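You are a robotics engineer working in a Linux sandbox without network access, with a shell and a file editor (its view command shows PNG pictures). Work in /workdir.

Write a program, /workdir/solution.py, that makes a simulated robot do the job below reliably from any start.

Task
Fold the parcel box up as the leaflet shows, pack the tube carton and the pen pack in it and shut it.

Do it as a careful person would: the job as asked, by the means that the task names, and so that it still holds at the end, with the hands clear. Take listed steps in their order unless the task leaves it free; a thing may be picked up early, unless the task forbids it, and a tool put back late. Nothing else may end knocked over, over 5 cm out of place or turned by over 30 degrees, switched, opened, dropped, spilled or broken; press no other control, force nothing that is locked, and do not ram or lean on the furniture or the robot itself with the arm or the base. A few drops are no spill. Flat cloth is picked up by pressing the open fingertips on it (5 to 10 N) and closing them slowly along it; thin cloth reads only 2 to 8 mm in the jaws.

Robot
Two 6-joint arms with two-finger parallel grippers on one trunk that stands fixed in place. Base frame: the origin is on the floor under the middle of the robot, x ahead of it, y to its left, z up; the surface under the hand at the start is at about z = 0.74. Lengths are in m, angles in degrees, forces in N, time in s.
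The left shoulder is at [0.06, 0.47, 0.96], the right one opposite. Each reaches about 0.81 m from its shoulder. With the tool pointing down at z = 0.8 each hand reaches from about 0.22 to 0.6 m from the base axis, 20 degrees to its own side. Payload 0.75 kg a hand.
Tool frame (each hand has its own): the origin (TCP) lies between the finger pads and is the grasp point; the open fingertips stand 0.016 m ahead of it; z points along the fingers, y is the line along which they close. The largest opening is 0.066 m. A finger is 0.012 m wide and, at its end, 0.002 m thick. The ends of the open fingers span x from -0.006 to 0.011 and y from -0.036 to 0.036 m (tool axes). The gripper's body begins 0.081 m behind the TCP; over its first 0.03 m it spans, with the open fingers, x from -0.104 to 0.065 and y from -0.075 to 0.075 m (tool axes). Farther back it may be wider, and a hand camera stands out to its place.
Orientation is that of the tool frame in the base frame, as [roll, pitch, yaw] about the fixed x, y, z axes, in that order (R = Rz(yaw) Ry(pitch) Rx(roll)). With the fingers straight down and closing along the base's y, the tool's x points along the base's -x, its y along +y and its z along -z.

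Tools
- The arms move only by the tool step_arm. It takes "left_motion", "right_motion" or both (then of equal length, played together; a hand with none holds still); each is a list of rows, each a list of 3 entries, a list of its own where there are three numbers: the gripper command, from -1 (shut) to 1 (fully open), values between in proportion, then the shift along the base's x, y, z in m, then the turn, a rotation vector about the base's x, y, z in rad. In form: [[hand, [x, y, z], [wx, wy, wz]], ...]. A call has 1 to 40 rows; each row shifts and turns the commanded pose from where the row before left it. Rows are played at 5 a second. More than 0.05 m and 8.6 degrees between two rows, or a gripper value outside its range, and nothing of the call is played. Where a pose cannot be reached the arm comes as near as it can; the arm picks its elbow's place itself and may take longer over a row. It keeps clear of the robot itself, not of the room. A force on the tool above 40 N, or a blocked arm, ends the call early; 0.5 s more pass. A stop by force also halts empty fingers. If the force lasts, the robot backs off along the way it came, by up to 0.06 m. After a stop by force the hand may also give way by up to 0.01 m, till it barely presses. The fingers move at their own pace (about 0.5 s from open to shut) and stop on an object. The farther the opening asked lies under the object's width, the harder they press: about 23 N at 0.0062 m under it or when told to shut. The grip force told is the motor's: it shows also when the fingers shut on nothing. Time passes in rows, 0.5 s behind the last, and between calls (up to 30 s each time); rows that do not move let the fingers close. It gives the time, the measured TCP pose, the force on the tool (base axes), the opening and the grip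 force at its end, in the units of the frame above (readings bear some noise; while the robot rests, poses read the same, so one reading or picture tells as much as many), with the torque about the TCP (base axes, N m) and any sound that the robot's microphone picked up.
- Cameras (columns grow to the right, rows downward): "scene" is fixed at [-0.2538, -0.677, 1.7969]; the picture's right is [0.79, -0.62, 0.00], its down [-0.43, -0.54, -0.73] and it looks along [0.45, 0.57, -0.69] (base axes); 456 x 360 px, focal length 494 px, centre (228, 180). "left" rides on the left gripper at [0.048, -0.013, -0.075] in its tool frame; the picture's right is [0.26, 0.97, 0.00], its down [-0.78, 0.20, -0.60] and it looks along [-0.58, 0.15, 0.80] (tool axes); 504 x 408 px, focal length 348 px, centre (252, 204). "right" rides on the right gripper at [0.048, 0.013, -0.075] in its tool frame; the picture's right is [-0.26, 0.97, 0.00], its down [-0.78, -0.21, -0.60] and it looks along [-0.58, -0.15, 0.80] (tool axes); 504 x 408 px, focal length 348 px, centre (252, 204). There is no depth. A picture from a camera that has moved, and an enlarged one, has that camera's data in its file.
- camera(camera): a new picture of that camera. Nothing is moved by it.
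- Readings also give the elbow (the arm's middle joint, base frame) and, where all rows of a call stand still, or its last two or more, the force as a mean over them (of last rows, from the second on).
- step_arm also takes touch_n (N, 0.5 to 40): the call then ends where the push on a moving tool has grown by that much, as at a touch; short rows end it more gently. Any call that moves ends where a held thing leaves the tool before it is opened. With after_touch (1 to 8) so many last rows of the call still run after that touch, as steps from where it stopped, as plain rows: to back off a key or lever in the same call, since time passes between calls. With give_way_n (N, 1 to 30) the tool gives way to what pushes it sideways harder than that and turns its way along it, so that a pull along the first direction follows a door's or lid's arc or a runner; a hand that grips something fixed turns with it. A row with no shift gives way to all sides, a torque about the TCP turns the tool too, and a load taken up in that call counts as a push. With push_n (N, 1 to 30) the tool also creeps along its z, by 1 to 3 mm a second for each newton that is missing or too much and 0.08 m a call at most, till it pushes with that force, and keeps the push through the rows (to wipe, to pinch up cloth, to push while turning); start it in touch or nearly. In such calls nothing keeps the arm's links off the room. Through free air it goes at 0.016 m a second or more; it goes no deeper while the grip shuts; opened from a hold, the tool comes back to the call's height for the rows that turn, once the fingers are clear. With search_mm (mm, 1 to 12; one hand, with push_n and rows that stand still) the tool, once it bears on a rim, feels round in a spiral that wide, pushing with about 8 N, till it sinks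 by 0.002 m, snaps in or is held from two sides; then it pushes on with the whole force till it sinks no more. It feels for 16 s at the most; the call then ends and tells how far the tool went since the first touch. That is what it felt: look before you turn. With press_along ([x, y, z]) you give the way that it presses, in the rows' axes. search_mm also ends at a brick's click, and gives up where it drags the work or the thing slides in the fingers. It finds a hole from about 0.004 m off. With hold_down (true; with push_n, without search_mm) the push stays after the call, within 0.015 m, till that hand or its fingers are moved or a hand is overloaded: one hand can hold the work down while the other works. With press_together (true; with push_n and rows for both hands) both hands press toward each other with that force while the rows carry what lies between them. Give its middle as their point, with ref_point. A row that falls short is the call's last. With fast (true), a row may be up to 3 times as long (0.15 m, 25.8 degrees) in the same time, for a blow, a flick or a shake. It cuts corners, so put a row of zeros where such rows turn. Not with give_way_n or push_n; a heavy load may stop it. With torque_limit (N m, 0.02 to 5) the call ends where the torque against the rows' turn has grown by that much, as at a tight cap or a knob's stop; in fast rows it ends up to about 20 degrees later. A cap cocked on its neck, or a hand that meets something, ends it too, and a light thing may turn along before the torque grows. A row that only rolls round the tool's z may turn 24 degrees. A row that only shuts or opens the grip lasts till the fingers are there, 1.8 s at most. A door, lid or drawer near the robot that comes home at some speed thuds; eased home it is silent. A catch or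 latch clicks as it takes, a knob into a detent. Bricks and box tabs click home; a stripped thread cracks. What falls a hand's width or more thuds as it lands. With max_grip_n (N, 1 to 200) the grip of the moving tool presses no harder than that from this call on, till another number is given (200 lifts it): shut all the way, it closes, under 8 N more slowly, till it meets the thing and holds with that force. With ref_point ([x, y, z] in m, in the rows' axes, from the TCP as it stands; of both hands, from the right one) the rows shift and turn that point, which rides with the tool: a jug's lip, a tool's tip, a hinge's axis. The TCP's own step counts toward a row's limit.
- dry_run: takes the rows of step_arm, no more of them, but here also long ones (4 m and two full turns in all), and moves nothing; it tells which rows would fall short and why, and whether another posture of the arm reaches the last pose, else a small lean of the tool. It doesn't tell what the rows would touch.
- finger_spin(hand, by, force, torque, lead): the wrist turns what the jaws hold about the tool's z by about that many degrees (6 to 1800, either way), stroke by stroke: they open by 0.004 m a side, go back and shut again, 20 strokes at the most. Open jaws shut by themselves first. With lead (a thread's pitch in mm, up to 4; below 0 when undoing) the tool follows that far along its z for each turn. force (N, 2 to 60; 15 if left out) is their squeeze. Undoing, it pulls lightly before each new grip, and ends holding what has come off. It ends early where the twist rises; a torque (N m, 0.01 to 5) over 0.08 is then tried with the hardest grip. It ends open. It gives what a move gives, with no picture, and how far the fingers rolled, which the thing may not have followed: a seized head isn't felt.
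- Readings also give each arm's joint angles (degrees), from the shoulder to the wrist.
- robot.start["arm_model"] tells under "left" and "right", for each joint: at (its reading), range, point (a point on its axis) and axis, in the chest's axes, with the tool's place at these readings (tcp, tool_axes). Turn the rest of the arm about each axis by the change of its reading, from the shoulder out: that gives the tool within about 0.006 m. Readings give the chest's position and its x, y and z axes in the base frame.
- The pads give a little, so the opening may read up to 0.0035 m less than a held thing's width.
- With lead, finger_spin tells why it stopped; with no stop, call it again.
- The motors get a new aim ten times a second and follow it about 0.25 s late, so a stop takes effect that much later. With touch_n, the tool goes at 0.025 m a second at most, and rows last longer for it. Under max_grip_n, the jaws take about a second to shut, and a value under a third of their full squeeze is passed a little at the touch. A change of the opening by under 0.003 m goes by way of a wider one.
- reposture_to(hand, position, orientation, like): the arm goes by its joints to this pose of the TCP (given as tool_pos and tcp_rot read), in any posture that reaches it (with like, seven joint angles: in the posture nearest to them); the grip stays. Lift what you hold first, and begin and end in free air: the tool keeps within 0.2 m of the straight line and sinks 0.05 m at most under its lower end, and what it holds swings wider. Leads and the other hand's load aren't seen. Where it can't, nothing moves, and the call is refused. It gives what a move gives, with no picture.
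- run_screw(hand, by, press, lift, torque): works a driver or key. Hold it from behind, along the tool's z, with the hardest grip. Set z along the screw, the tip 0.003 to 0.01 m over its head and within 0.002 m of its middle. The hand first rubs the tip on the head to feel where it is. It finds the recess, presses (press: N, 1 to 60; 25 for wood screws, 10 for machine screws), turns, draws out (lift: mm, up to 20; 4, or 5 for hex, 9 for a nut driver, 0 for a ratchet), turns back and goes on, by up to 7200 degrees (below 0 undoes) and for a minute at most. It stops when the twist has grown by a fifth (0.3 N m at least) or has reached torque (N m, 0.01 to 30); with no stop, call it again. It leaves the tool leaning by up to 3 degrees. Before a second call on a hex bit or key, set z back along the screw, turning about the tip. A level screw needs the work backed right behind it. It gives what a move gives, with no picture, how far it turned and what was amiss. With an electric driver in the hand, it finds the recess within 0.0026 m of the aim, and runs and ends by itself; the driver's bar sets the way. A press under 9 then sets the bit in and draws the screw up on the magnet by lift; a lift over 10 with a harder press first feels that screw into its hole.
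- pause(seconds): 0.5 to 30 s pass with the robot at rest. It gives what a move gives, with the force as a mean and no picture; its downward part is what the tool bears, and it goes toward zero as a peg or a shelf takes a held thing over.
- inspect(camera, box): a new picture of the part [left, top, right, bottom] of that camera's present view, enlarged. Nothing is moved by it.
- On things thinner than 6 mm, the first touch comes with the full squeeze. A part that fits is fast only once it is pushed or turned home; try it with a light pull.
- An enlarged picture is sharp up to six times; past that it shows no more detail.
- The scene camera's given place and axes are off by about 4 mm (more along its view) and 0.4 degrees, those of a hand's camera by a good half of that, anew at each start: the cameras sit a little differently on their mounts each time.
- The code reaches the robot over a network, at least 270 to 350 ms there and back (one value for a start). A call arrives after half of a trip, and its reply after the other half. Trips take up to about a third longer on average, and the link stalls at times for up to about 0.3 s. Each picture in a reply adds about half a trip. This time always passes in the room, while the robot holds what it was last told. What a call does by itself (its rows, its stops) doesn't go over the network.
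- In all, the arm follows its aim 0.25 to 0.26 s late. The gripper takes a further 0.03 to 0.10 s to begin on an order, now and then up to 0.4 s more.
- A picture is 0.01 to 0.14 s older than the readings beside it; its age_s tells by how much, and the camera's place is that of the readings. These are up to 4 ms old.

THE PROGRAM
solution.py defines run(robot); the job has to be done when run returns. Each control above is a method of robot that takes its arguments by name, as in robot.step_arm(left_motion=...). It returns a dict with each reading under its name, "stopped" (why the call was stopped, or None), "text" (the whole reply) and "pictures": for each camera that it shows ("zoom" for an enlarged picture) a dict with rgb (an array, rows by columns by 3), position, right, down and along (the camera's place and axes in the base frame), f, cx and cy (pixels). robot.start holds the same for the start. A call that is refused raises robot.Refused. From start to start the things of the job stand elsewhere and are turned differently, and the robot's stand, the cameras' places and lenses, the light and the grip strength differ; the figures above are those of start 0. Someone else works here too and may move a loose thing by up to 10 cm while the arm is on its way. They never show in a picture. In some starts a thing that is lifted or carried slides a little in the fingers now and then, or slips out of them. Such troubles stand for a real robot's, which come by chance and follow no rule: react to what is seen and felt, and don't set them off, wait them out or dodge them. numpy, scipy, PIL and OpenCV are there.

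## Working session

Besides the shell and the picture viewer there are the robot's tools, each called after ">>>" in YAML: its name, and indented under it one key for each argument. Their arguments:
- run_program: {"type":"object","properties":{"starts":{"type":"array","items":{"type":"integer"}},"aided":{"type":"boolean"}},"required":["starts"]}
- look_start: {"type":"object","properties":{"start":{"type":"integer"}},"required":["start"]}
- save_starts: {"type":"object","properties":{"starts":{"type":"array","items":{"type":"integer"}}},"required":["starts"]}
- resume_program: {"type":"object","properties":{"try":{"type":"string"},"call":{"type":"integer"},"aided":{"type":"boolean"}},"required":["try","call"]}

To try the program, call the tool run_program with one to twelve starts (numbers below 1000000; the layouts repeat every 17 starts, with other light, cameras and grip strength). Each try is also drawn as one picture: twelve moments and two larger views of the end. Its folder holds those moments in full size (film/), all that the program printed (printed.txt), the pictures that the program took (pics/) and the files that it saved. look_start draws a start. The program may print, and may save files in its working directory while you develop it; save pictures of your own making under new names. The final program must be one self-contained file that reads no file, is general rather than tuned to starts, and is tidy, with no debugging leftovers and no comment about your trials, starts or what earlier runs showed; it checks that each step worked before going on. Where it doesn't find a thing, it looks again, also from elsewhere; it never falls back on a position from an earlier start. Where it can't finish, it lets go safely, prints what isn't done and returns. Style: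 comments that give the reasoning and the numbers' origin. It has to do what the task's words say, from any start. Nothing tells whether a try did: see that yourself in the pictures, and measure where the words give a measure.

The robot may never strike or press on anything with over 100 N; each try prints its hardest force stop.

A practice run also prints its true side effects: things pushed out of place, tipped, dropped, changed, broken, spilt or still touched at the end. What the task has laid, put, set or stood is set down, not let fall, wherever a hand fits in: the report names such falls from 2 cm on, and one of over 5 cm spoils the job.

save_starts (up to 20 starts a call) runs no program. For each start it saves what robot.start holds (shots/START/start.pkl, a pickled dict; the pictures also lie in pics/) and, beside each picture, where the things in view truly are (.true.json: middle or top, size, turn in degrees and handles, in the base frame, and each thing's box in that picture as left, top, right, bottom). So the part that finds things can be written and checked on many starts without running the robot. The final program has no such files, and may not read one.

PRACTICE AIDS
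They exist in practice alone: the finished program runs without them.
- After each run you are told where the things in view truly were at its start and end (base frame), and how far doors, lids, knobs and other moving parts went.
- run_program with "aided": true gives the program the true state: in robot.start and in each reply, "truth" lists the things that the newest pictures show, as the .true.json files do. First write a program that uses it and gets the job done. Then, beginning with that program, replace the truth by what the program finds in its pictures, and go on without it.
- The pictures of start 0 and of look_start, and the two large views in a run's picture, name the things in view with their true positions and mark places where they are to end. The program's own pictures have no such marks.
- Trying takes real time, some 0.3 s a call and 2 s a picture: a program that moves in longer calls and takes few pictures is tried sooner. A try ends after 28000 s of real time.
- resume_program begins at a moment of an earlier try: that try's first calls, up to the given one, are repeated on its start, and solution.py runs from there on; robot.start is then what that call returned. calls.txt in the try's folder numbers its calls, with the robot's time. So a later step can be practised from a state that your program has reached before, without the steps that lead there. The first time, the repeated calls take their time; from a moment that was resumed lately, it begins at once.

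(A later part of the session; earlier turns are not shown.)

```bash
cd /workdir; ls; grep -E "back up|above|laid|up again|TROUBLE|^==" runs/069_start*/notes.txt | head -200
```

```text
__pycache__
cal63.pkl
cal8.pkl
dev
m.png
m_scene.png
mk.sh
mk2.sh
pics
res.pkl
runs
shots
solution.py
src
src_v64
src_v65
src_v68
start0
runs/069_start37/notes.txt:== 55 t=119 finding the things:  @0.365,0.232,84 moved [ 0.1 -0.2 -0. ] err [-2.6 -0.1  0.3] sh 1.00 {}
runs/069_start37/notes.txt:== 67 t=148 raising the near side:  @0.410,0.075,86 moved [ 2.9 15.4 -3.2] err [-2.1  0.4  0.8] sh 1.00 {}
runs/069_start37/notes.txt:== 76 t=169 raising the near side:  @0.409,0.061,88 moved [ 2.8  1.  -1.5] err [-1.2 -0.   0.5] sh 1.00 {}
runs/069_start37/notes.txt:== 111 t=272 raising the near side: NS=87 NFE=-5 NBE=-13 @0.411,0.061,88 moved [ 1.3  0.7 -0.3] err [-1.9  0.7  0.1] sh 0.97 {'NS': 86}
runs/069_start37/notes.txt:== 121 t=296 raising the far side: NS=86 NFE=-5 NBE=-13 @0.368,0.072,89 moved [ 6.4  0.2 -1. ] err [-1.6  0.2 -0. ] sh 0.98 {}
runs/069_start37/notes.txt:== 161 t=408 raising the far side: FS=83 FFE=-8 NS=86 NFE=-5 NBE=-13 @0.364,0.075,91 moved [-3.6  2.9  1.9] err [-1.2  0.  -0.1] sh 0.99 {'FS': 83}
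runs/069_start37/notes.txt:== 170 t=430 turning in the front ears: FS=83 FFE=-8 NS=86 NFE=-5 NBE=-13 @0.363,0.024,90 moved [1.7 4.1 0.2] err [-1.3  0.1  0.2] sh 0.98 {}
runs/069_start37/notes.txt:== 191 t=504 turning in the front ears: FS=83 FFE=82 NS=87 NFE=83 NBE=-13 @0.362,0.024,90 moved [-1.   0.5  0.1] err [-1.3  0.6  0.3] sh 0.99 {'FFE': 83, 'NFE': 83}
runs/069_start37/notes.txt:== 212 t=578 turning in the back ears: FS=83 FFE=82 FBE=82 NS=87 NFE=83 NBE=82 @0.361,0.022,89 moved [-0.6 -3.  -0.5] err [-1.  -0.3  0.8] sh 1.00 {'FBE': 83, 'NBE': 83}
runs/069_start37/notes.txt:== 234 t=638 locking the front wall: WT=54 FS=83 FFE=82 FBE=82 NS=86 NFE=82 NBE=82 @0.359,0.022,89 moved [-1.2  1.3 -0.3] err [-0.2  1.   0.5] sh 0.94 {'WT': 55}
runs/069_start37/notes.txt:== 271 t=725 locking the front wall: FW=90 WT=80 IW=99 FS=89 FFE=90 FBE=82 NS=90 NFE=90 NBE=82 @0.358,0.021,89 moved [-2.7 -2.3 -0.1] err [-1.9 -0.3  0.3] sh 0.97 {'FW': 90}
runs/069_start37/notes.txt:== 289 t=766 raising the back wall: FW=89 WT=90 IW=89 FS=89 FFE=90 FBE=82 NS=90 NFE=90 NBE=82 @0.391,0.066,89 moved [-1.  -4.5 -0.3] err [-2.  -0.5  0.7] sh 1.00 {}
runs/069_start37/notes.txt:306 back up FW=89 WT=89 IW=90 BW=68 LID=53 FS=nan FFE=90 FBE=nan NS=89 NFE=90 NBE=88 @0.391,0.066,90 r [  0.1  -0.4 202.1] F[-2.6 -4.6 -0.2] w65.6 l [-92.6  25.2  34.7] F[-0.8  1.3 12.4] w1.8
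runs/069_start37/notes.txt:== 312 t=832 raising the back wall: FW=89 WT=89 IW=90 BW=27 LID=24 FS=89 FFE=90 FBE=82 NS=89 NFE=90 NBE=83 @0.392,0.065,90 moved [ 0.9 -1.6  0.4] err [-2.1 -1.1  0.1] sh 0.85 {'BW': 29}
runs/069_start37/notes.txt:== 316 t=840 raising the back wall: FW=89 WT=89 IW=90 BW=27 LID=24 FS=89 FFE=90 FBE=82 NS=89 NFE=90 NBE=83 @0.392,0.065,90 moved [ 0.9 -1.5  0.3] err [-2.1 -1.   0.1] sh 0.89 {'BW': 29}
runs/069_start37/notes.txt:320 above FW=89 WT=89 IW=90 BW=27 LID=24 FS=89 FFE=90 FBE=82 NS=89 NFE=nan NBE=83 @0.392,0.065,90 r [  -0.7 -134.1   69.5] F[ 0.4  0.9 -0.6] w0.1 l [-1.3 15.   2.3] F[ 0.  -1.6 12.6] w0.0
runs/069_start37/notes.txt:322 laid FW=89 WT=89 IW=90 FS=89 FFE=90 FBE=82 NS=89 NFE=nan NBE=82 @0.392,0.065,90 r [  -4.8 -175.1    2.9] F[-0.   1.4 18.6] w0.1 l [-1.2 15.   2.2] F[ 1.1 -0.5 13.4] w0.0
runs/069_start37/notes.txt:324 up again FW=89 WT=89 IW=90 BW=3 LID=5 FS=89 FFE=90 FBE=82 NS=89 NFE=nan NBE=82 @0.392,0.065,90 r [  -1.8 -171.7   60.7] F[ 1.7  1.4 -2.4] w0.1 l [-1.4 15.   2.2] F[ 1.1  0.5 15.9] w0.0
runs/069_start37/notes.txt:== 329 t=890 folding the wings and the flap: FW=89 WT=89 IW=90 BW=3 LID=5 FS=89 FFE=90 FBE=82 NS=89 NFE=90 NBE=82 @0.392,0.065,90 moved [0.2 0.4 0.1] err [-1.8 -0.6  0.2] sh 0.98 {'BW': 5}
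runs/069_start37/notes.txt:== 333 t=898 folding the wings and the flap: FW=89 WT=89 IW=90 BW=3 LID=5 FS=89 FFE=90 FBE=82 NS=89 NFE=90 NBE=82 @0.392,0.065,90 moved [0.2 0.6 0.1] err [-1.9 -0.4  0.2] sh 0.99 {'BW': 4}
runs/069_start37/notes.txt:== 341 t=919 folding the wings and the flap: FW=89 WT=88 IW=91 BW=4 LID=6 FS=89 FFE=90 FBE=82 NS=89 NFE=90 NBE=82 @0.409,0.157,90 moved [ 2.  -3.3  0.8] err [-2.  -0.3  0.8] sh 0.99 {}
runs/069_start37/notes.txt:== 374 t=991 folding the wings and the flap: FW=89 WT=88 IW=91 BW=4 LID=5 FS=89 FFE=90 FBE=82 NS=89 NFE=90 NBE=82 NW=98 @0.413,0.158,88 moved [ 2.9  0.6 -1.7] err [-1.9 -1.   1.1] sh 0.98 {'NW': 97}
runs/069_start37/notes.txt:== 382 t=1014 folding the wings and the flap: FW=89 WT=88 IW=91 BW=4 LID=6 FS=89 FFE=90 FBE=82 NS=89 NFE=90 NBE=82 NW=98 @0.365,0.161,90 moved [ 2.7 -0.3  0.8] err [-2.3 -1.3  0.8] sh 0.97 {}
runs/069_start37/notes.txt:== 404 t=1066 folding the wings and the flap: FW=89 WT=88 IW=91 BW=5 LID=5 FS=89 FFE=90 FBE=82 FaW=98 NS=89 NFE=90 NBE=82 NW=98 @0.364,0.162,90 moved [-1.5  1.3 -0.1] err [-2.4 -1.2  0.7] sh 0.97 {'FaW': 95}
runs/069_start37/notes.txt:== 419 t=1110 folding the wings and the flap: FW=89 WT=88 IW=91 BW=5 LID=5 FL=68 FS=89 FFE=90 FBE=82 FaW=98 NS=89 NFE=90 NBE=82 NW=98 @0.365,0.162,89 moved [ 1.2  0.  -0.6] err [-2.2 -1.1  1. ] sh 0.96 {'FL': 82}
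runs/069_start37/notes.txt:== 426 t=1132 folding the wings and the flap: FW=89 WT=87 IW=92 BW=5 LID=6 FL=68 FS=89 FFE=90 FBE=82 FaW=98 NS=89 NFE=90 NBE=82 NW=98 @0.395,0.028,91 moved [3.9 2.5 1.3] err [-1.1 -0.5  0.3] sh 0.90 {'FL': 82}
runs/069_start37/notes.txt:436 back up FW=89 WT=87 IW=92 BW=76 LID=42 FL=68 FS=nan FFE=90 FBE=nan FaW=98 NS=89 NFE=90 NBE=88 NW=98 @0.395,0.031,-269 r [  0.8 -14.1 182.8] F[-2.  -2.5  1.7] w65.4 l [-93.4  24.3  33.6] F[ 0.2 -0.4  7.1] w1.9
runs/069_start37/notes.txt:== 442 t=1176 folding the wings and the flap: FW=89 WT=87 IW=92 BW=30 LID=14 FL=68 FS=89 FFE=90 FBE=82 FaW=98 NS=89 NFE=90 NBE=83 NW=98 @0.395,0.030,91 moved [-0.4  2.3  0.4] err [-1.6 -0.3  0.7] sh 0.86 {'BW': 35, 'FL': 82}
runs/069_start37/notes.txt:== 446 t=1184 folding the wings and the flap: FW=89 WT=87 IW=92 BW=30 LID=14 FL=68 FS=89 FFE=90 FBE=83 FaW=98 NS=89 NFE=90 NBE=83 NW=98 @0.395,0.030,91 moved [-0.3  2.3  0.4] err [-1.5 -0.3  0.7] sh 0.87 {'BW': 30, 'FL': 82}
runs/069_start37/notes.txt:== 475 t=1239 packing: FW=89 WT=87 IW=92 BW=30 LID=14 FL=68 FS=89 FFE=90 FBE=83 FaW=98 NS=89 NFE=90 NBE=83 NW=98 @0.395,0.031,91 moved [0.1 0.  0.1] err [-1.3 -1.2  0.8] sh 0.85 {'FL': 82}
runs/069_start37/notes.txt:== 504 t=1295 packing: FW=89 WT=87 IW=92 BW=30 LID=14 FL=68 FS=89 FFE=90 FBE=83 FaW=98 NS=89 NFE=90 NBE=83 NW=98 @0.395,0.031,91 moved [ 0.2 -0.  -0. ] err [-1.1 -1.3  0.7] sh 0.89 {'FL': 81}
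runs/069_start37/notes.txt:== 533 t=1384 shutting the lid: FW=89 WT=87 IW=92 BW=89 LID=93 FL=87 FS=89 FFE=90 FBE=90 FaW=98 NS=89 NFE=90 NBE=90 NW=98 @0.396,0.036,91 moved [ 0.3  6.1 -0.4] err [-1.9 -0.2  0.4] sh 0.97 {'BW': 91, 'LID': 87, 'FL': 107, 'FBE': 83}
runs/069_start38/notes.txt:== 55 t=116 finding the things:  @0.370,0.096,57 moved [0.  0.2 0. ] err [1.7 0.9 0.1] sh 0.99 {}
runs/069_start38/notes.txt:== 67 t=143 raising the near side:  @0.400,0.068,76 moved [ -3.2   9.1 -13.7] err [1.8 1.1 0.3] sh 1.00 {}
runs/069_start38/notes.txt:== 77 t=166 raising the near side:  @0.405,0.062,85 moved [ 1.8  3.3 -5.2] err [ 1.8  1.3 -0.2] sh 1.00 {}
runs/069_start38/notes.txt:== 86 t=187 raising the near side:  @0.404,0.060,88 moved [ 0.4  0.8 -1.8] err [1.4 0.8 0.2] sh 1.00 {}
runs/069_start38/notes.txt:== 119 t=286 raising the near side: NS=86 NFE=-5 NBE=-10 @0.407,0.063,88 moved [ 3.7  2.8 -0.5] err [ 2.1  0.6 -0.3] sh 1.00 {'NS': 84}
runs/069_start38/notes.txt:== 128 t=308 raising the far side: NS=85 NFE=-5 NBE=-10 @0.367,0.070,88 moved [ 8.9 -0.8 -1.7] err [1.9 1.2 0.3] sh 0.99 {}
runs/069_start38/notes.txt:== 137 t=329 raising the far side: NS=85 NFE=-5 NBE=-10 @0.358,0.071,89 moved [ 0.   0.4 -1. ] err [2.  1.4 0. ] sh 1.00 {}
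runs/069_start38/notes.txt:== 175 t=436 raising the far side: FS=84 FFE=-7 NS=85 NFE=-5 NBE=-10 @0.356,0.075,91 moved [-2.5  4.1  1.6] err [ 1.6  1.5 -0.3] sh 1.00 {'FS': 83}
runs/069_start38/notes.txt:== 185 t=459 turning in the front ears: FS=84 FFE=-7 NS=85 NFE=-5 NBE=-10 @0.358,0.024,90 moved [ 0.2  5.1 -0.1] err [ 2.2  1.1 -0.1] sh 1.00 {}
runs/069_start38/notes.txt:== 205 t=529 turning in the front ears: FS=84 FFE=83 NS=86 NFE=82 NBE=-10 @0.356,0.026,90 moved [-1.8  1.9  0.4] err [2.4 1.1 0.3] sh 0.99 {'FFE': 84, 'NFE': 84}
runs/069_start38/notes.txt:== 227 t=604 turning in the back ears: FS=84 FFE=83 FBE=82 NS=86 NFE=82 NBE=82 @0.356,0.025,90 moved [-0.5 -1.9 -0.3] err [ 2.   0.2 -0. ] sh 1.00 {'FBE': 83, 'NBE': 83}
runs/069_start38/notes.txt:== 248 t=660 locking the front wall: WT=51 FS=84 FFE=83 FBE=82 NS=86 NFE=82 NBE=82 @0.355,0.022,90 moved [-1.5 -2.5  0.1] err [1.4 0.7 0.1] sh 0.99 {'WT': 52}
runs/069_start38/notes.txt:== 285 t=741 locking the front wall: FW=90 WT=79 IW=100 FS=89 FFE=90 FBE=82 NS=90 NFE=90 NBE=82 @0.351,0.028,89 moved [-3.2  5.8 -0.7] err [2.3 0.4 0.4] sh 1.00 {'FW': 91}
runs/069_start38/notes.txt:== 305 t=783 raising the back wall: FW=89 WT=90 IW=89 FS=89 FFE=90 FBE=82 NS=90 NFE=90 NBE=82 @0.387,0.068,89 moved [-1.  -1.4 -0.6] err [2.  0.6 0.4] sh 1.00 {}
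runs/069_start38/notes.txt:319 back up FW=89 WT=90 IW=90 BW=68 LID=53 FS=nan FFE=90 FBE=nan NS=89 NFE=90 NBE=88 @0.386,0.070,90 r [  6.9  -2.3 201.9] F[-2.8 -4.5  0.8] w65.8 l [-89.8  26.1  33.2] F[ 1.  -0.9 13.7] w1.9
runs/069_start38/notes.txt:== 325 t=844 raising the back wall: FW=89 WT=90 IW=90 BW=27 LID=24 FS=89 FFE=90 FBE=82 NS=89 NFE=90 NBE=82 @0.385,0.070,90 moved [-1.9  2.4  0.3] err [ 2.1  1.1 -0.3] sh 0.90 {'BW': 27}
runs/069_start38/notes.txt:== 329 t=852 raising the back wall: FW=89 WT=90 IW=90 BW=27 LID=24 FS=89 FFE=90 FBE=82 NS=89 NFE=90 NBE=82 @0.385,0.070,90 moved [-1.8  2.2  0.3] err [ 2.2  0.8 -0.3] sh 0.91 {'BW': 27}
runs/069_start38/notes.txt:337 back up FW=89 WT=90 IW=90 BW=72 LID=48 FS=89 FFE=90 FBE=88 NS=nan NFE=nan NBE=88 @0.385,0.071,90 r [  5.2  -1.9 202. ] F[-3.1 -3.1  0.4] w65.8 l [-89.8  28.7  33.5] F[ 3.  -2.1  9.2] w1.8
runs/069_start38/notes.txt:== 343 t=897 raising the back wall: FW=89 WT=90 IW=90 BW=31 LID=24 FS=89 FFE=90 FBE=83 NS=89 NFE=90 NBE=84 @0.384,0.072,90 moved [-0.8  1.5  0.3] err [ 2.4  0.4 -0. ] sh 0.92 {'BW': 30}
runs/069_start38/notes.txt:346 above FW=89 WT=90 IW=90 BW=31 LID=24 FS=89 FFE=90 FBE=83 NS=89 NFE=90 NBE=84 @0.384,0.071,90 r [   2.3 -127.2   70.5] F[-3.  -3.1  0. ] w0.0 l [ 3.9 16.4  3.9] F[-1.1  3.  20.5] w0.0
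runs/069_start38/notes.txt:348 laid FW=89 WT=90 IW=90 FS=89 FFE=90 FBE=82 NS=89 NFE=90 NBE=82 @0.385,0.071,90 r [  -1.9 -171.7    2.4] F[ 1.5  0.3 20.8] w0.0 l [ 3.2 16.2  3.9] F[-0.6  2.7 17.7] w0.0
runs/069_start38/notes.txt:350 up again FW=89 WT=90 IW=90 BW=3 LID=5 FS=89 FFE=90 FBE=82 NS=89 NFE=90 NBE=82 @0.385,0.071,90 r [  -0.2 -170.3   56.6] F[-0.   0.1 -1.4] w0.0 l [ 3.2 16.1  3.9] F[-2.4  2.6 19.9] w0.0
runs/069_start38/notes.txt:== 355 t=948 folding the wings and the flap: FW=89 WT=90 IW=90 BW=3 LID=5 FS=89 FFE=90 FBE=82 NS=89 NFE=90 NBE=82 @0.385,0.071,90 moved [ 0.  -0.7  0. ] err [1.4 0.7 0. ] sh 1.00 {'BW': 4}
runs/069_start38/notes.txt:== 359 t=955 folding the wings and the flap: FW=89 WT=90 IW=90 BW=3 LID=5 FS=89 FFE=90 FBE=82 NS=89 NFE=90 NBE=82 @0.385,0.071,90 moved [ 0.1 -0.6  0. ] err [ 1.4  0.7 -0. ] sh 0.99 {'BW': 4}
runs/069_start38/notes.txt:362 above FW=89 WT=90 IW=90 BW=3 LID=5 FS=89 FFE=90 FBE=82 NS=89 NFE=nan NBE=82 @0.385,0.071,-270 r [  -0.3 -165.8   30.9] F[-1.6 -3.   0.3] w0.0 l [ 2.8 16.5  3.9] F[-2.3  3.3 21.4] w0.1
runs/069_start38/notes.txt:364 laid FW=89 WT=90 IW=90 FS=89 FFE=90 FBE=82 NS=89 NFE=nan NBE=82 @0.385,0.071,-270 r [  -2.5 -175.5    2.5] F[2.  3.8 8.3] w0.0 l [ 2.9 16.3  3.9] F[-1.5  2.7 19. ] w0.1
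runs/069_start38/notes.txt:366 up again FW=89 WT=90 IW=90 BW=3 LID=5 FS=89 FFE=90 FBE=82 NS=89 NFE=nan NBE=82 @0.385,0.071,90 r [   1.4 -170.8   56.2] F[ 0.7  0.9 -1.2] w0.0 l [ 3.1 16.2  3.9] F[-2.2  2.8 18.8] w0.1
runs/069_start38/notes.txt:== 371 t=1003 folding the wings and the flap: FW=89 WT=90 IW=90 BW=3 LID=5 FS=89 FFE=90 FBE=82 NS=89 NFE=90 NBE=82 @0.385,0.070,90 moved [ 0.2 -0.7  0.1] err [1.7 1.  0. ] sh 1.00 {'BW': 4}
runs/069_start38/notes.txt:== 375 t=1010 folding the wings and the flap: FW=89 WT=90 IW=90 BW=3 LID=5 FS=89 FFE=90 FBE=82 NS=89 NFE=90 NBE=82 @0.385,0.070,90 moved [ 0.2 -0.7  0.1] err [1.6 1.1 0.1] sh 0.99 {'BW': 4}
runs/069_start38/notes.txt:379 above FW=89 WT=90 IW=90 BW=3 LID=5 FS=89 FFE=90 FBE=82 NS=89 NFE=nan NBE=82 @0.385,0.071,-270 r [   2.7 -166.6   32.5] F[-1.1 -2.5  0.9] w0.1 l [ 3.5 15.4  3.7] F[-1.6  2.1 16.4] w0.0
runs/069_start38/notes.txt:381 laid FW=89 WT=90 IW=90 FS=89 FFE=90 FBE=82 NS=89 NFE=nan NBE=82 @0.385,0.070,-270 r [  -1.4 -174.2    2.6] F[1.8 2.1 8.7] w0.1 l [ 3.6 16.2  3.7] F[ 0.1  0.4 16.2] w0.0
runs/069_start38/notes.txt:383 up again FW=89 WT=90 IW=90 BW=3 LID=5 FS=89 FFE=90 FBE=82 NS=89 NFE=nan NBE=82 @0.385,0.070,-270 r [   3.2 -170.2   56.2] F[ 0.8 -0.1 -1.9] w0.1 l [ 3.6 16.1  3.7] F[-0.9  0.5 17.9] w0.0
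runs/069_start38/notes.txt:== 388 t=1059 folding the wings and the flap: FW=89 WT=90 IW=90 BW=3 LID=5 FS=89 FFE=90 FBE=82 NS=89 NFE=90 NBE=82 @0.385,0.070,90 moved [ 0.2 -0.3 -0. ] err [1.8 0.8 0. ] sh 1.00 {'BW': 4}
runs/069_start38/notes.txt:== 392 t=1066 folding the wings and the flap: FW=89 WT=90 IW=90 BW=3 LID=5 FS=89 FFE=90 FBE=82 NS=89 NFE=90 NBE=82 @0.385,0.070,90 moved [ 0.2 -0.2 -0. ] err [1.8 0.8 0. ] sh 1.00 {'BW': 4}
runs/069_start39/notes.txt:== 71 t=144 finding the things:  @0.440,0.086,68 moved [0.  0.6 0.1] err [-3.3 -2.2 -0.9] sh 0.99 {}
runs/069_start39/notes.txt:== 81 t=167 raising the near side:  @0.421,0.071,79 moved [ 13.1   9.4 -11.1] err [-2.9 -1.6 -0.1] sh 0.99 {}
runs/069_start39/notes.txt:== 90 t=189 raising the near side:  @0.415,0.064,86 moved [ 6.5  2.2 -4.5] err [-3.5 -1.8 -0.5] sh 0.99 {}
runs/069_start39/notes.txt:== 122 t=288 raising the near side: NS=84 NFE=-5 NBE=-10 @0.418,0.066,85 moved [ 3.   1.9 -0.5] err [-3.6 -1.8 -0. ] sh 0.99 {'NS': 82}
runs/069_start39/notes.txt:== 132 t=312 raising the far side: NS=84 NFE=-5 NBE=-10 @0.373,0.072,88 moved [ 9.4 -0.8 -2.5] err [-3.6 -0.8 -0.5] sh 0.99 {}
runs/069_start39/notes.txt:== 141 t=334 raising the far side: NS=84 NFE=-5 NBE=-10 @0.369,0.073,89 moved [ 5.9 -0.7 -1.8] err [-3.1 -1.7 -0.8] sh 0.89 {}
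runs/069_start39/notes.txt:== 177 t=440 raising the far side: FS=84 FFE=-6 NS=84 NFE=-5 NBE=-10 @0.367,0.075,90 moved [-2.2  2.7  1.2] err [-3.3 -1.  -0.6] sh 0.94 {'FS': 83}
runs/069_start39/notes.txt:== 187 t=464 turning in the front ears: FS=84 FFE=-6 NS=84 NFE=-5 NBE=-10 @0.367,0.027,90 moved [ 2.9  5.8 -0.9] err [-4.1 -1.2 -0.9] sh 0.98 {}
runs/069_start39/notes.txt:== 207 t=535 turning in the front ears: FS=84 FFE=82 NS=85 NFE=82 NBE=-10 @0.365,0.031,89 moved [-1.5  2.7 -0.2] err [-3.6 -2.5 -0.1] sh 0.96 {'FFE': 83, 'NFE': 80}
runs/069_start39/notes.txt:== 229 t=611 turning in the back ears: FS=84 FFE=82 FBE=83 NS=85 NFE=82 NBE=82 @0.366,0.030,90 moved [ 1.3 -0.9  0.3] err [-3.3 -2.4 -0.9] sh 0.98 {'FBE': 83, 'NBE': 83}
runs/069_start39/notes.txt:== 250 t=669 locking the front wall: WT=51 FS=84 FFE=82 FBE=83 NS=85 NFE=82 NBE=82 @0.366,0.028,90 moved [-0.3 -2.2  0.2] err [-3.6 -2.6 -0.7] sh 0.87 {'WT': 62}
< truncated lines 98-148 >
... {'FL': 65}
runs/069_start41/notes.txt:== 451 t=1191 folding the wings and the flap: FW=89 WT=88 IW=91 BW=4 LID=5 FL=70 FS=89 FFE=90 FBE=82 FaW=97 NS=89 NFE=90 NBE=82 NW=95 @0.355,0.164,90 moved [ 1.3 -0.2 -0.6] err [ 9.7 -3.6 -0.5] sh 0.94 {'FL': 69}
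runs/069_start41/notes.txt:== 461 t=1214 folding the wings and the flap: FW=89 WT=88 IW=92 BW=4 LID=6 FL=70 FS=89 FFE=90 FBE=82 FaW=97 NS=89 NFE=90 NBE=82 NW=95 @0.382,0.032,90 moved [-0.5  3.6 -0.4] err [ 7.5 -3.4 -0.4] sh 0.93 {}
runs/069_start41/notes.txt:469 back up FW=89 WT=88 IW=92 BW=78 LID=40 FL=70 FS=nan FFE=90 FBE=nan FaW=97 NS=89 NFE=90 NBE=89 NW=95 @0.384,0.032,-270 r [  9.8 -15.1 182.2] F[-2.2 -4.2  1.2] w65.6 l [-84.2  24.3  33.7] F[ 0.7 -0.9  5.7] w1.8
runs/069_start41/notes.txt:== 475 t=1256 folding the wings and the flap: FW=89 WT=88 IW=92 BW=32 LID=13 FL=70 FS=89 FFE=90 FBE=82 FaW=97 NS=89 NFE=90 NBE=83 NW=95 @0.384,0.032,90 moved [ 2.5  0.1 -0.4] err [ 7.9 -3.3 -0.8] sh 0.96 {'BW': 31}
runs/069_start41/notes.txt:== 501 t=1309 packing: FW=89 WT=88 IW=92 BW=32 LID=13 FL=70 FS=89 FFE=90 FBE=83 FaW=97 NS=89 NFE=90 NBE=83 NW=95 @0.384,0.032,90 moved [-0.1  0.1  0.1] err [ 7.8 -3.2 -0.7] sh 0.97 {}
runs/069_start41/notes.txt:== 542 t=1384 packing: FW=89 WT=88 IW=92 BW=31 LID=12 FL=70 FS=89 FFE=90 FBE=83 FaW=97 NS=89 NFE=90 NBE=83 NW=95 @0.384,0.034,90 moved [-0.4  2.1  0.1] err [ 7.4 -3.1 -0.6] sh 0.96 {}
runs/069_start41/notes.txt:== 575 t=1478 shutting the lid: FW=89 WT=88 IW=92 BW=87 LID=94 FL=86 FS=89 FFE=90 FBE=89 FaW=97 NS=90 NFE=90 NBE=89 NW=95 @0.385,0.039,90 moved [ 1.4  4.2 -0.6] err [ 7.8 -3.9 -1.2] sh 0.99 {'BW': 90, 'LID': 90, 'FL': 108}
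runs/069_start41/notes.txt:== 579 t=1486 shutting the lid: FW=89 WT=88 IW=92 BW=87 LID=94 FL=86 FS=89 FFE=90 FBE=89 FaW=97 NS=90 NFE=90 NBE=89 NW=95 @0.385,0.039,90 moved [ 1.5  4.  -0.5] err [ 7.9 -4.1 -1.1] sh 0.98 {'BW': 89, 'LID': 90, 'FL': 108}
runs/069_start42/notes.txt:== 56 t=123 finding the things:  @0.444,0.202,72 moved [-0.1  0.6  0. ] err [ 5.5 -0.7 -0.6] sh 0.98 {}
runs/069_start42/notes.txt:== 68 t=150 raising the near side:  @0.409,0.076,84 moved [ 9.1 15.3 -6.1] err [ 5.1 -0.7 -0.1] sh 0.97 {}
runs/069_start42/notes.txt:== 77 t=171 raising the near side:  @0.403,0.063,87 moved [ 1.9  2.9 -3.2] err [ 3.9 -0.1 -0.2] sh 0.94 {}
runs/069_start42/notes.txt:== 110 t=271 raising the near side: NS=88 NFE=-5 NBE=-19 @0.405,0.065,87 moved [ 2.9  1.6 -0.4] err [ 4.8 -0.5 -0.6] sh 1.00 {'NS': 86}
runs/069_start42/notes.txt:== 121 t=297 raising the far side: NS=87 NFE=-5 NBE=-19 @0.366,0.071,88 moved [10.3 -2.  -2.5] err [ 4.3 -1.  -0.5] sh 0.92 {}
runs/069_start42/notes.txt:== 131 t=319 raising the far side: NS=87 NFE=-5 NBE=-19 @0.361,0.072,89 moved [ 5.  -0.3 -1.8] err [ 4.  -0.3 -0.8] sh 0.92 {}
runs/069_start42/notes.txt:== 166 t=424 raising the far side: FS=83 FFE=-8 NS=87 NFE=-5 NBE=-19 @0.359,0.077,90 moved [-1.5  4.9  1.4] err [ 4.5 -0.4 -0.3] sh 0.96 {'FS': 82}
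runs/069_start42/notes.txt:== 178 t=451 turning in the front ears: FS=83 FFE=-8 NS=87 NFE=-5 NBE=-19 @0.358,0.027,90 moved [ 2.   6.8 -0.8] err [ 4.  -0.2 -0.8] sh 0.86 {}
runs/069_start42/notes.txt:== 198 t=522 turning in the front ears: FS=83 FFE=82 NS=88 NFE=83 NBE=-19 @0.358,0.029,90 moved [0.2 1.1 0.2] err [ 4.2 -1.1 -0.6] sh 0.88 {'FFE': 83, 'NFE': 82}
runs/069_start42/notes.txt:== 220 t=598 turning in the back ears: FS=84 FFE=82 FBE=82 NS=88 NFE=83 NBE=82 @0.358,0.028,90 moved [-0.1 -0.9  0.1] err [ 4.2 -1.  -0.5] sh 0.89 {'FBE': 83, 'NBE': 83}
runs/069_start42/notes.txt:== 243 t=658 locking the front wall: WT=50 FS=83 FFE=82 FBE=82 NS=86 NFE=83 NBE=82 @0.355,0.023,90 moved [-3.1 -4.2  0.4] err [ 4.  -0.2 -0.1] sh 0.87 {'WT': 52}
runs/069_start42/notes.txt:== 283 t=748 locking the front wall: FW=90 WT=79 IW=100 FS=90 FFE=90 FBE=81 NS=90 NFE=90 NBE=82 @0.355,0.026,90 moved [-0.3  2.4 -0.1] err [ 3.8 -0.9 -0.2] sh 0.83 {'FW': 90, 'NFE': 82}
runs/069_start42/notes.txt:== 287 t=756 locking the front wall: FW=90 WT=79 IW=100 FS=90 FFE=90 FBE=81 NS=90 NFE=90 NBE=82 @0.355,0.026,90 moved [-0.2  2.3  0.1] err [ 3.9 -1.   0. ] sh 0.92 {'FW': 89, 'NFE': 82}
runs/069_start42/notes.txt:== 307 t=803 raising the back wall: FW=89 WT=90 IW=89 FS=90 FFE=90 FBE=81 NS=90 NFE=90 NBE=82 @0.382,0.068,90 moved [-3.5 -3.  -0.2] err [ 4.5 -1.  -0.2] sh 0.92 {'NFE': 82}
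runs/069_start42/notes.txt:323 back up FW=89 WT=89 IW=90 BW=79 LID=40 FS=nan FFE=90 FBE=nan NS=89 NFE=90 NBE=89 @0.385,0.069,-269 r [  2.7  -3.3 201.3] F[-2.4 -3.3 -0.3] w65.6 l [-88.8  27.4  32.9] F[ 0.6 -0.   7.7] w2.0
runs/069_start42/notes.txt:== 329 t=868 raising the back wall: FW=89 WT=89 IW=90 BW=32 LID=18 FS=89 FFE=90 FBE=81 NS=89 NFE=90 NBE=84 @0.385,0.068,91 moved [ 2.5 -0.2  0.8] err [ 4.  -1.2 -0.4] sh 0.85 {'BW': 32, 'NFE': 82}
runs/069_start42/notes.txt:== 333 t=877 raising the back wall: FW=89 WT=89 IW=90 BW=32 LID=18 FS=89 FFE=90 FBE=81 NS=89 NFE=90 NBE=84 @0.385,0.068,91 moved [ 2.4 -0.5  0.9] err [ 3.9 -1.5 -0.3] sh 0.86 {'BW': 33, 'NFE': 82}
runs/069_start42/notes.txt:337 above FW=89 WT=89 IW=90 BW=32 LID=18 FS=89 FFE=90 FBE=83 NS=89 NFE=nan NBE=84 @0.385,0.068,-269 r [   3.3 -133.8   72.9] F[-0.2  0.3 -2.2] w0.1 l [ 3.5 14.3  3.9] F[-2.7  3.9 24.3] w0.1
runs/069_start42/notes.txt:339 laid FW=89 WT=89 IW=90 FS=89 FFE=90 FBE=82 NS=89 NFE=nan NBE=82 @0.385,0.067,-269 r [   1.1 -175.9    3.1] F[-1.1 -0.6 17.4] w0.1 l [ 3.7 15.1  3.9] F[-1.9  1.8 21.4] w0.1
runs/069_start42/notes.txt:341 up again FW=89 WT=89 IW=90 BW=3 LID=4 FS=89 FFE=90 FBE=82 NS=89 NFE=nan NBE=82 @0.385,0.067,-269 r [   3.6 -173.9   60.9] F[ 0.   0.3 -1.3] w0.1 l [ 3.8 15.   3.9] F[-2.2  3.4 24. ] w0.1
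runs/069_start42/notes.txt:== 346 t=928 folding the wings and the flap: FW=89 WT=89 IW=90 BW=3 LID=4 FS=89 FFE=90 FBE=82 NS=89 NFE=90 NBE=82 @0.385,0.068,91 moved [0.4 0.  0.1] err [ 4.3 -1.5 -0.2] sh 0.98 {'BW': 6, 'NFE': 82}
runs/069_start42/notes.txt:== 350 t=936 folding the wings and the flap: FW=89 WT=89 IW=90 BW=3 LID=4 FS=89 FFE=90 FBE=82 NS=89 NFE=90 NBE=82 @0.385,0.068,91 moved [0.1 0.5 0.2] err [ 4.  -1.  -0.2] sh 0.98 {'BW': 5, 'NFE': 82}
runs/069_start42/notes.txt:== 359 t=958 folding the wings and the flap: FW=89 WT=88 IW=91 BW=4 LID=5 FS=89 FFE=90 FBE=82 NS=89 NFE=90 NBE=82 @0.400,0.163,90 moved [ 0.3  1.8 -0. ] err [ 5.3 -1.2 -0. ] sh 0.99 {'NFE': 82}
runs/069_start42/notes.txt:== 390 t=1027 folding the wings and the flap: FW=89 WT=88 IW=91 BW=4 LID=4 FS=89 FFE=90 FBE=82 NS=89 NFE=90 NBE=82 NW=96 @0.404,0.163,89 moved [ 3.6 -0.2 -1.2] err [ 5.4 -0.9 -0.3] sh 0.99 {'NFE': 82, 'NW': 94}
runs/069_start42/notes.txt:== 398 t=1048 folding the wings and the flap: FW=89 WT=88 IW=91 BW=4 LID=5 FS=89 FFE=90 FBE=82 NS=89 NFE=90 NBE=82 NW=96 @0.353,0.163,91 moved [-2.1  2.1  0.4] err [ 4.9 -0.9 -0.6] sh 0.98 {'NFE': 82}
runs/069_start42/notes.txt:== 424 t=1106 folding the wings and the flap: FW=89 WT=88 IW=91 BW=5 LID=4 FS=89 FFE=90 FBE=81 FaW=95 NS=89 NFE=90 NBE=82 NW=95 @0.352,0.164,91 moved [-1.6  2.3 -0. ] err [ 4.8 -0.4 -0.7] sh 0.96 {'FaW': 94, 'NFE': 82}
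runs/069_start42/notes.txt:== 439 t=1149 folding the wings and the flap: FW=89 WT=88 IW=91 BW=5 LID=4 FL=66 FS=89 FFE=90 FBE=81 FaW=95 NS=89 NFE=90 NBE=82 NW=95 @0.354,0.166,89 moved [ 1.9  2.2 -1.2] err [ 4.8 -0.2  0.1] sh 0.97 {'FL': 65, 'NFE': 81}
runs/069_start42/notes.txt:== 443 t=1156 folding the wings and the flap: FW=89 WT=88 IW=91 BW=5 LID=4 FL=66 FS=89 FFE=90 FBE=81 FaW=95 NS=89 NFE=90 NBE=82 NW=95 @0.354,0.166,89 moved [ 1.9  1.9 -1.2] err [ 4.7 -0.5  0.1] sh 0.97 {'FL': 65, 'NFE': 82}
runs/069_start42/notes.txt:== 453 t=1179 folding the wings and the flap: FW=89 WT=86 IW=93 BW=5 LID=5 FL=66 FS=89 FFE=90 FBE=81 FaW=95 NS=89 NFE=90 NBE=82 NW=95 @0.387,0.030,90 moved [1.5 4.  0. ] err [ 4.5 -1.   0. ] sh 0.83 {'NFE': 82}
runs/069_start42/notes.txt:== 457 t=1186 folding the wings and the flap: FW=89 WT=86 IW=93 BW=5 LID=5 FL=66 FS=89 FFE=90 FBE=81 FaW=95 NS=89 NFE=90 NBE=82 NW=95 @0.387,0.030,90 moved [ 1.4  4.2 -0.2] err [ 4.4 -0.8 -0.2] sh 0.87 {'NFE': 82}
runs/069_start42/notes.txt:467 back up FW=89 WT=86 IW=93 BW=87 LID=29 FL=66 FS=nan FFE=90 FBE=89 FaW=95 NS=89 NFE=nan NBE=89 NW=95 @0.385,0.032,90 r [  7.4 -14.3 184.9] F[-1.4 -3.1  1.4] w65.6 l [-88.8  25.1  34.7] F[ 1.2 -2.   7. ] w1.8
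runs/069_start42/notes.txt:== 473 t=1232 folding the wings and the flap: FW=89 WT=86 IW=93 BW=36 LID=10 FL=66 FS=89 FFE=90 FBE=84 FaW=95 NS=89 NFE=90 NBE=84 NW=95 @0.385,0.032,90 moved [-2.1  2.  -0.5] err [ 4.2 -0.8 -0.7] sh 0.82 {'BW': 35, 'NFE': 82}
runs/069_start42/notes.txt:== 477 t=1240 folding the wings and the flap: FW=89 WT=86 IW=93 BW=36 LID=10 FL=66 FS=89 FFE=90 FBE=84 FaW=95 NS=89 NFE=90 NBE=84 NW=95 @0.385,0.032,90 moved [-2.3  1.9 -0.3] err [ 4.  -0.9 -0.5] sh 0.85 {'BW': 37, 'NFE': 83}
runs/069_start42/notes.txt:== 503 t=1292 packing: FW=89 WT=86 IW=93 BW=35 LID=10 FL=66 FS=89 FFE=90 FBE=84 FaW=95 NS=89 NFE=90 NBE=84 NW=95 @0.384,0.031,90 moved [-1.  -0.9 -0.2] err [ 4.  -0.9 -0.7] sh 0.81 {'NFE': 83}
runs/069_start42/notes.txt:== 507 t=1300 packing: FW=89 WT=86 IW=93 BW=35 LID=10 FL=66 FS=89 FFE=90 FBE=84 FaW=95 NS=89 NFE=90 NBE=84 NW=95 @0.384,0.031,90 moved [-1.1 -1.  -0.1] err [ 4.  -1.  -0.6] sh 0.86 {}
runs/069_start42/notes.txt:== 533 t=1350 packing: FW=89 WT=86 IW=93 BW=35 LID=10 FL=66 FS=89 FFE=90 FBE=84 FaW=95 NS=89 NFE=90 NBE=84 NW=95 @0.384,0.031,90 moved [ 0.2  0.3 -0.1] err [ 4.2 -0.6 -0.7] sh 0.86 {}
runs/069_start42/notes.txt:== 566 t=1443 shutting the lid: FW=89 WT=86 IW=93 BW=87 LID=94 FL=85 FS=90 FFE=90 FBE=89 FaW=95 NS=90 NFE=90 NBE=89 NW=95 @0.389,0.038,89 moved [ 4.7  6.2 -0.5] err [ 3.9 -1.4 -0.2] sh 0.95 {'BW': 88, 'LID': 90, 'FL': 108}
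runs/069_start42/notes.txt:== 570 t=1451 shutting the lid: FW=89 WT=86 IW=93 BW=87 LID=94 FL=85 FS=90 FFE=90 FBE=89 FaW=95 NS=90 NFE=90 NBE=89 NW=95 @0.389,0.038,89 moved [ 4.6  6.4 -0.5] err [ 3.8 -1.2 -0.2] sh 0.97 {'BW': 88, 'LID': 90, 'FL': 108}
runs/069_start43/notes.txt:== 54 t=113 finding the things:  @0.454,0.127,80 moved [-0.  -0.4 -0. ] err [-4.4  1.6  0.5] sh 0.96 {}
runs/069_start43/notes.txt:== 64 t=137 raising the near side:  @0.441,0.069,87 moved [ 4.9 11.5 -3.2] err [-4.1  2.5 -0.2] sh 0.93 {}
runs/069_start43/notes.txt:== 74 t=160 raising the near side:  @0.436,0.060,89 moved [ 0.1  2.8 -1.2] err [-3.9  2.8 -0.2] sh 0.89 {}
runs/069_start43/notes.txt:== 105 t=257 raising the near side: NS=86 NFE=-5 NBE=-11 @0.437,0.061,88 moved [ 1.4  0.4 -0.4] err [-3.5  2.2  0.4] sh 0.98 {'NS': 83}
runs/069_start43/notes.txt:== 115 t=281 raising the far side: NS=85 NFE=-5 NBE=-11 @0.384,0.069,89 moved [ 7.2 -0.7 -0.9] err [-4.3  2.3  0.1] sh 0.91 {}
runs/069_start43/notes.txt:== 147 t=382 raising the far side: FS=82 FFE=-6 NS=85 NFE=-5 NBE=-11 @0.381,0.072,91 moved [-2.4  3.1  1.6] err [-3.7  2.3 -0.3] sh 0.93 {'FS': 82}
runs/069_start43/notes.txt:== 157 t=406 turning in the front ears: FS=82 FFE=-6 NS=85 NFE=-5 NBE=-11 @0.377,0.024,90 moved [ 1.3  7.4 -0. ] err [-3.2  3.4 -0. ] sh 0.90 {}
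runs/069_start43/notes.txt:== 177 t=477 turning in the front ears: FS=82 FFE=82 NS=86 NFE=82 NBE=-11 @0.376,0.026,90 moved [-1.1  0.9  0.3] err [-3.4  2.3  0.3] sh 0.88 {'FFE': 84, 'NFE': 83}
runs/069_start43/notes.txt:== 198 t=550 turning in the back ears: FS=82 FFE=82 FBE=82 NS=86 NFE=82 NBE=83 @0.377,0.024,90 moved [ 1.3 -1.1 -0.5] err [-3.1  3.3 -0.2] sh 0.80 {'FBE': 83, 'NBE': 83}
runs/069_start43/notes.txt:== 202 t=558 turning in the back ears: FS=82 FFE=82 FBE=82 NS=86 NFE=82 NBE=83 @0.377,0.024,90 moved [ 1.4 -2.2 -0.5] err [-3.   2.1 -0.2] sh 0.90 {'FBE': 83, 'NBE': 83}
runs/069_start43/notes.txt:== 222 t=614 locking the front wall: WT=52 FS=82 FFE=82 FBE=82 NS=86 NFE=82 NBE=83 @0.375,0.023,90 moved [-2.  -0.1  0.2] err [-3.  3. -0.] sh 0.85 {'WT': 54}
runs/069_start43/notes.txt:== 226 t=622 locking the front wall: WT=52 FS=82 FFE=82 FBE=82 NS=86 NFE=82 NBE=83 @0.375,0.023,90 moved [-1.8 -0.8  0.2] err [-2.8  2.3  0. ] sh 0.90 {'WT': 52}
runs/069_start43/notes.txt:== 264 t=705 locking the front wall: FW=89 WT=80 IW=99 FS=89 FFE=90 FBE=82 NS=89 NFE=90 NBE=83 @0.374,0.029,90 moved [-2.5  4.3 -0.2] err [-4.3  0.6 -0.2] sh 0.89 {'FW': 90}
runs/069_start43/notes.txt:== 284 t=748 raising the back wall: FW=89 WT=89 IW=90 FS=89 FFE=90 FBE=82 NS=89 NFE=90 NBE=82 @0.414,0.066,90 moved [-2.3 -3.5 -0.1] err [-3.8  0.5 -0.1] sh 0.93 {}
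runs/069_start43/notes.txt:299 back up FW=89 WT=88 IW=91 BW=89 LID=25 FS=nan FFE=90 FBE=nan NS=89 NFE=90 NBE=90 @0.411,0.069,90 r [  2.5  -1.8 200.2] F[-2.8 -2.8  1. ] w65.9 l [-95.3  28.1  33.3] F[0.5 0.5 4.5] w1.8
runs/069_start43/notes.txt:== 305 t=811 raising the back wall: FW=89 WT=88 IW=91 BW=35 LID=10 FS=89 FFE=90 FBE=82 NS=89 NFE=90 NBE=84 @0.410,0.069,89 moved [-4.3  3.3 -0.6] err [-4.1  0.9  0.2] sh 0.87 {'BW': 36}
runs/069_start43/notes.txt:308 above FW=89 WT=88 IW=91 BW=35 LID=10 FS=89 FFE=90 FBE=84 NS=89 NFE=90 NBE=84 @0.410,0.068,89 r [  -4.2 -133.9   72.5] F[-2.3 -3.6  0.4] w0.0 l [-4.5 16.6  1.8] F[-2.4  0.9 16.6] w0.0
runs/069_start43/notes.txt:310 laid FW=89 WT=88 IW=91 FS=89 FFE=90 FBE=82 NS=89 NFE=90 NBE=83 @0.410,0.068,89 r [  -5.4 -171.     2.3] F[-1.8 -1.2 19.5] w0.0 l [-4.3 16.5  1.7] F[-1.8  2.  16.7] w0.0
runs/069_start43/notes.txt:312 up again FW=89 WT=88 IW=91 BW=2 LID=3 FS=89 FFE=90 FBE=82 NS=89 NFE=90 NBE=83 @0.410,0.068,89 r [  -4.2 -168.1   58.3] F[-0.3  0.2 -1.8] w0.0 l [-4.3 16.4  1.7] F[-1.9  1.8 16.9] w0.0
runs/069_start43/notes.txt:== 317 t=862 folding the wings and the flap: FW=89 WT=88 IW=91 BW=2 LID=3 FS=89 FFE=90 FBE=82 NS=89 NFE=90 NBE=83 @0.410,0.068,89 moved [ 0.2 -0.7  0. ] err [-3.9  1.2  0.3] sh 0.96 {'BW': 6}
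runs/069_start43/notes.txt:== 321 t=869 folding the wings and the flap: FW=89 WT=88 IW=91 BW=2 LID=3 FS=89 FFE=90 FBE=82 NS=89 NFE=90 NBE=83 @0.410,0.068,89 moved [ 0.3 -0.4  0.1] err [-3.9  1.5  0.3] sh 0.97 {'BW': 6}
runs/069_start43/notes.txt:== 330 t=891 folding the wings and the flap: FW=89 WT=88 IW=92 BW=3 LID=4 FS=89 FFE=90 FBE=82 NS=89 NFE=90 NBE=83 @0.410,0.156,90 moved [-0.2 -4.2 -0.1] err [-5.2 -0.2 -0.1] sh 0.97 {}
runs/069_start43/notes.txt:== 359 t=957 folding the wings and the flap: FW=89 WT=88 IW=92 BW=3 LID=3 FS=89 FFE=90 FBE=82 NS=89 NFE=90 NBE=83 NW=94 @0.412,0.156,89 moved [ 1.5  1.7 -0.8] err [-5.6  0.4  0.1] sh 0.96 {'NW': 93}
runs/069_start43/notes.txt:== 368 t=980 folding the wings and the flap: FW=89 WT=87 IW=92 BW=4 LID=4 FS=89 FFE=90 FBE=82 NS=89 NFE=90 NBE=83 NW=94 @0.380,0.159,90 moved [ 2.4 -1.   0.4] err [-5.1  0.   0.4] sh 0.92 {}
runs/069_start43/notes.txt:== 389 t=1031 folding the wings and the flap: FW=89 WT=87 IW=92 BW=4 LID=3 FS=89 FFE=90 FBE=82 FaW=99 NS=89 NFE=90 NBE=83 NW=94 @0.379,0.160,90 moved [-1.8  1.4  0. ] err [-5.7  0.4  0.4] sh 0.93 {'FaW': 98}
runs/069_start43/notes.txt:== 403 t=1072 folding the wings and the flap: FW=89 WT=87 IW=92 BW=4 LID=3 FL=68 FS=89 FFE=90 FBE=82 FaW=99 NS=89 NFE=90 NBE=83 NW=94 @0.379,0.161,90 moved [ 0.4  0.9 -0.5] err [-5.3  0.3 -0.1] sh 0.97 {'FL': 66}
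```

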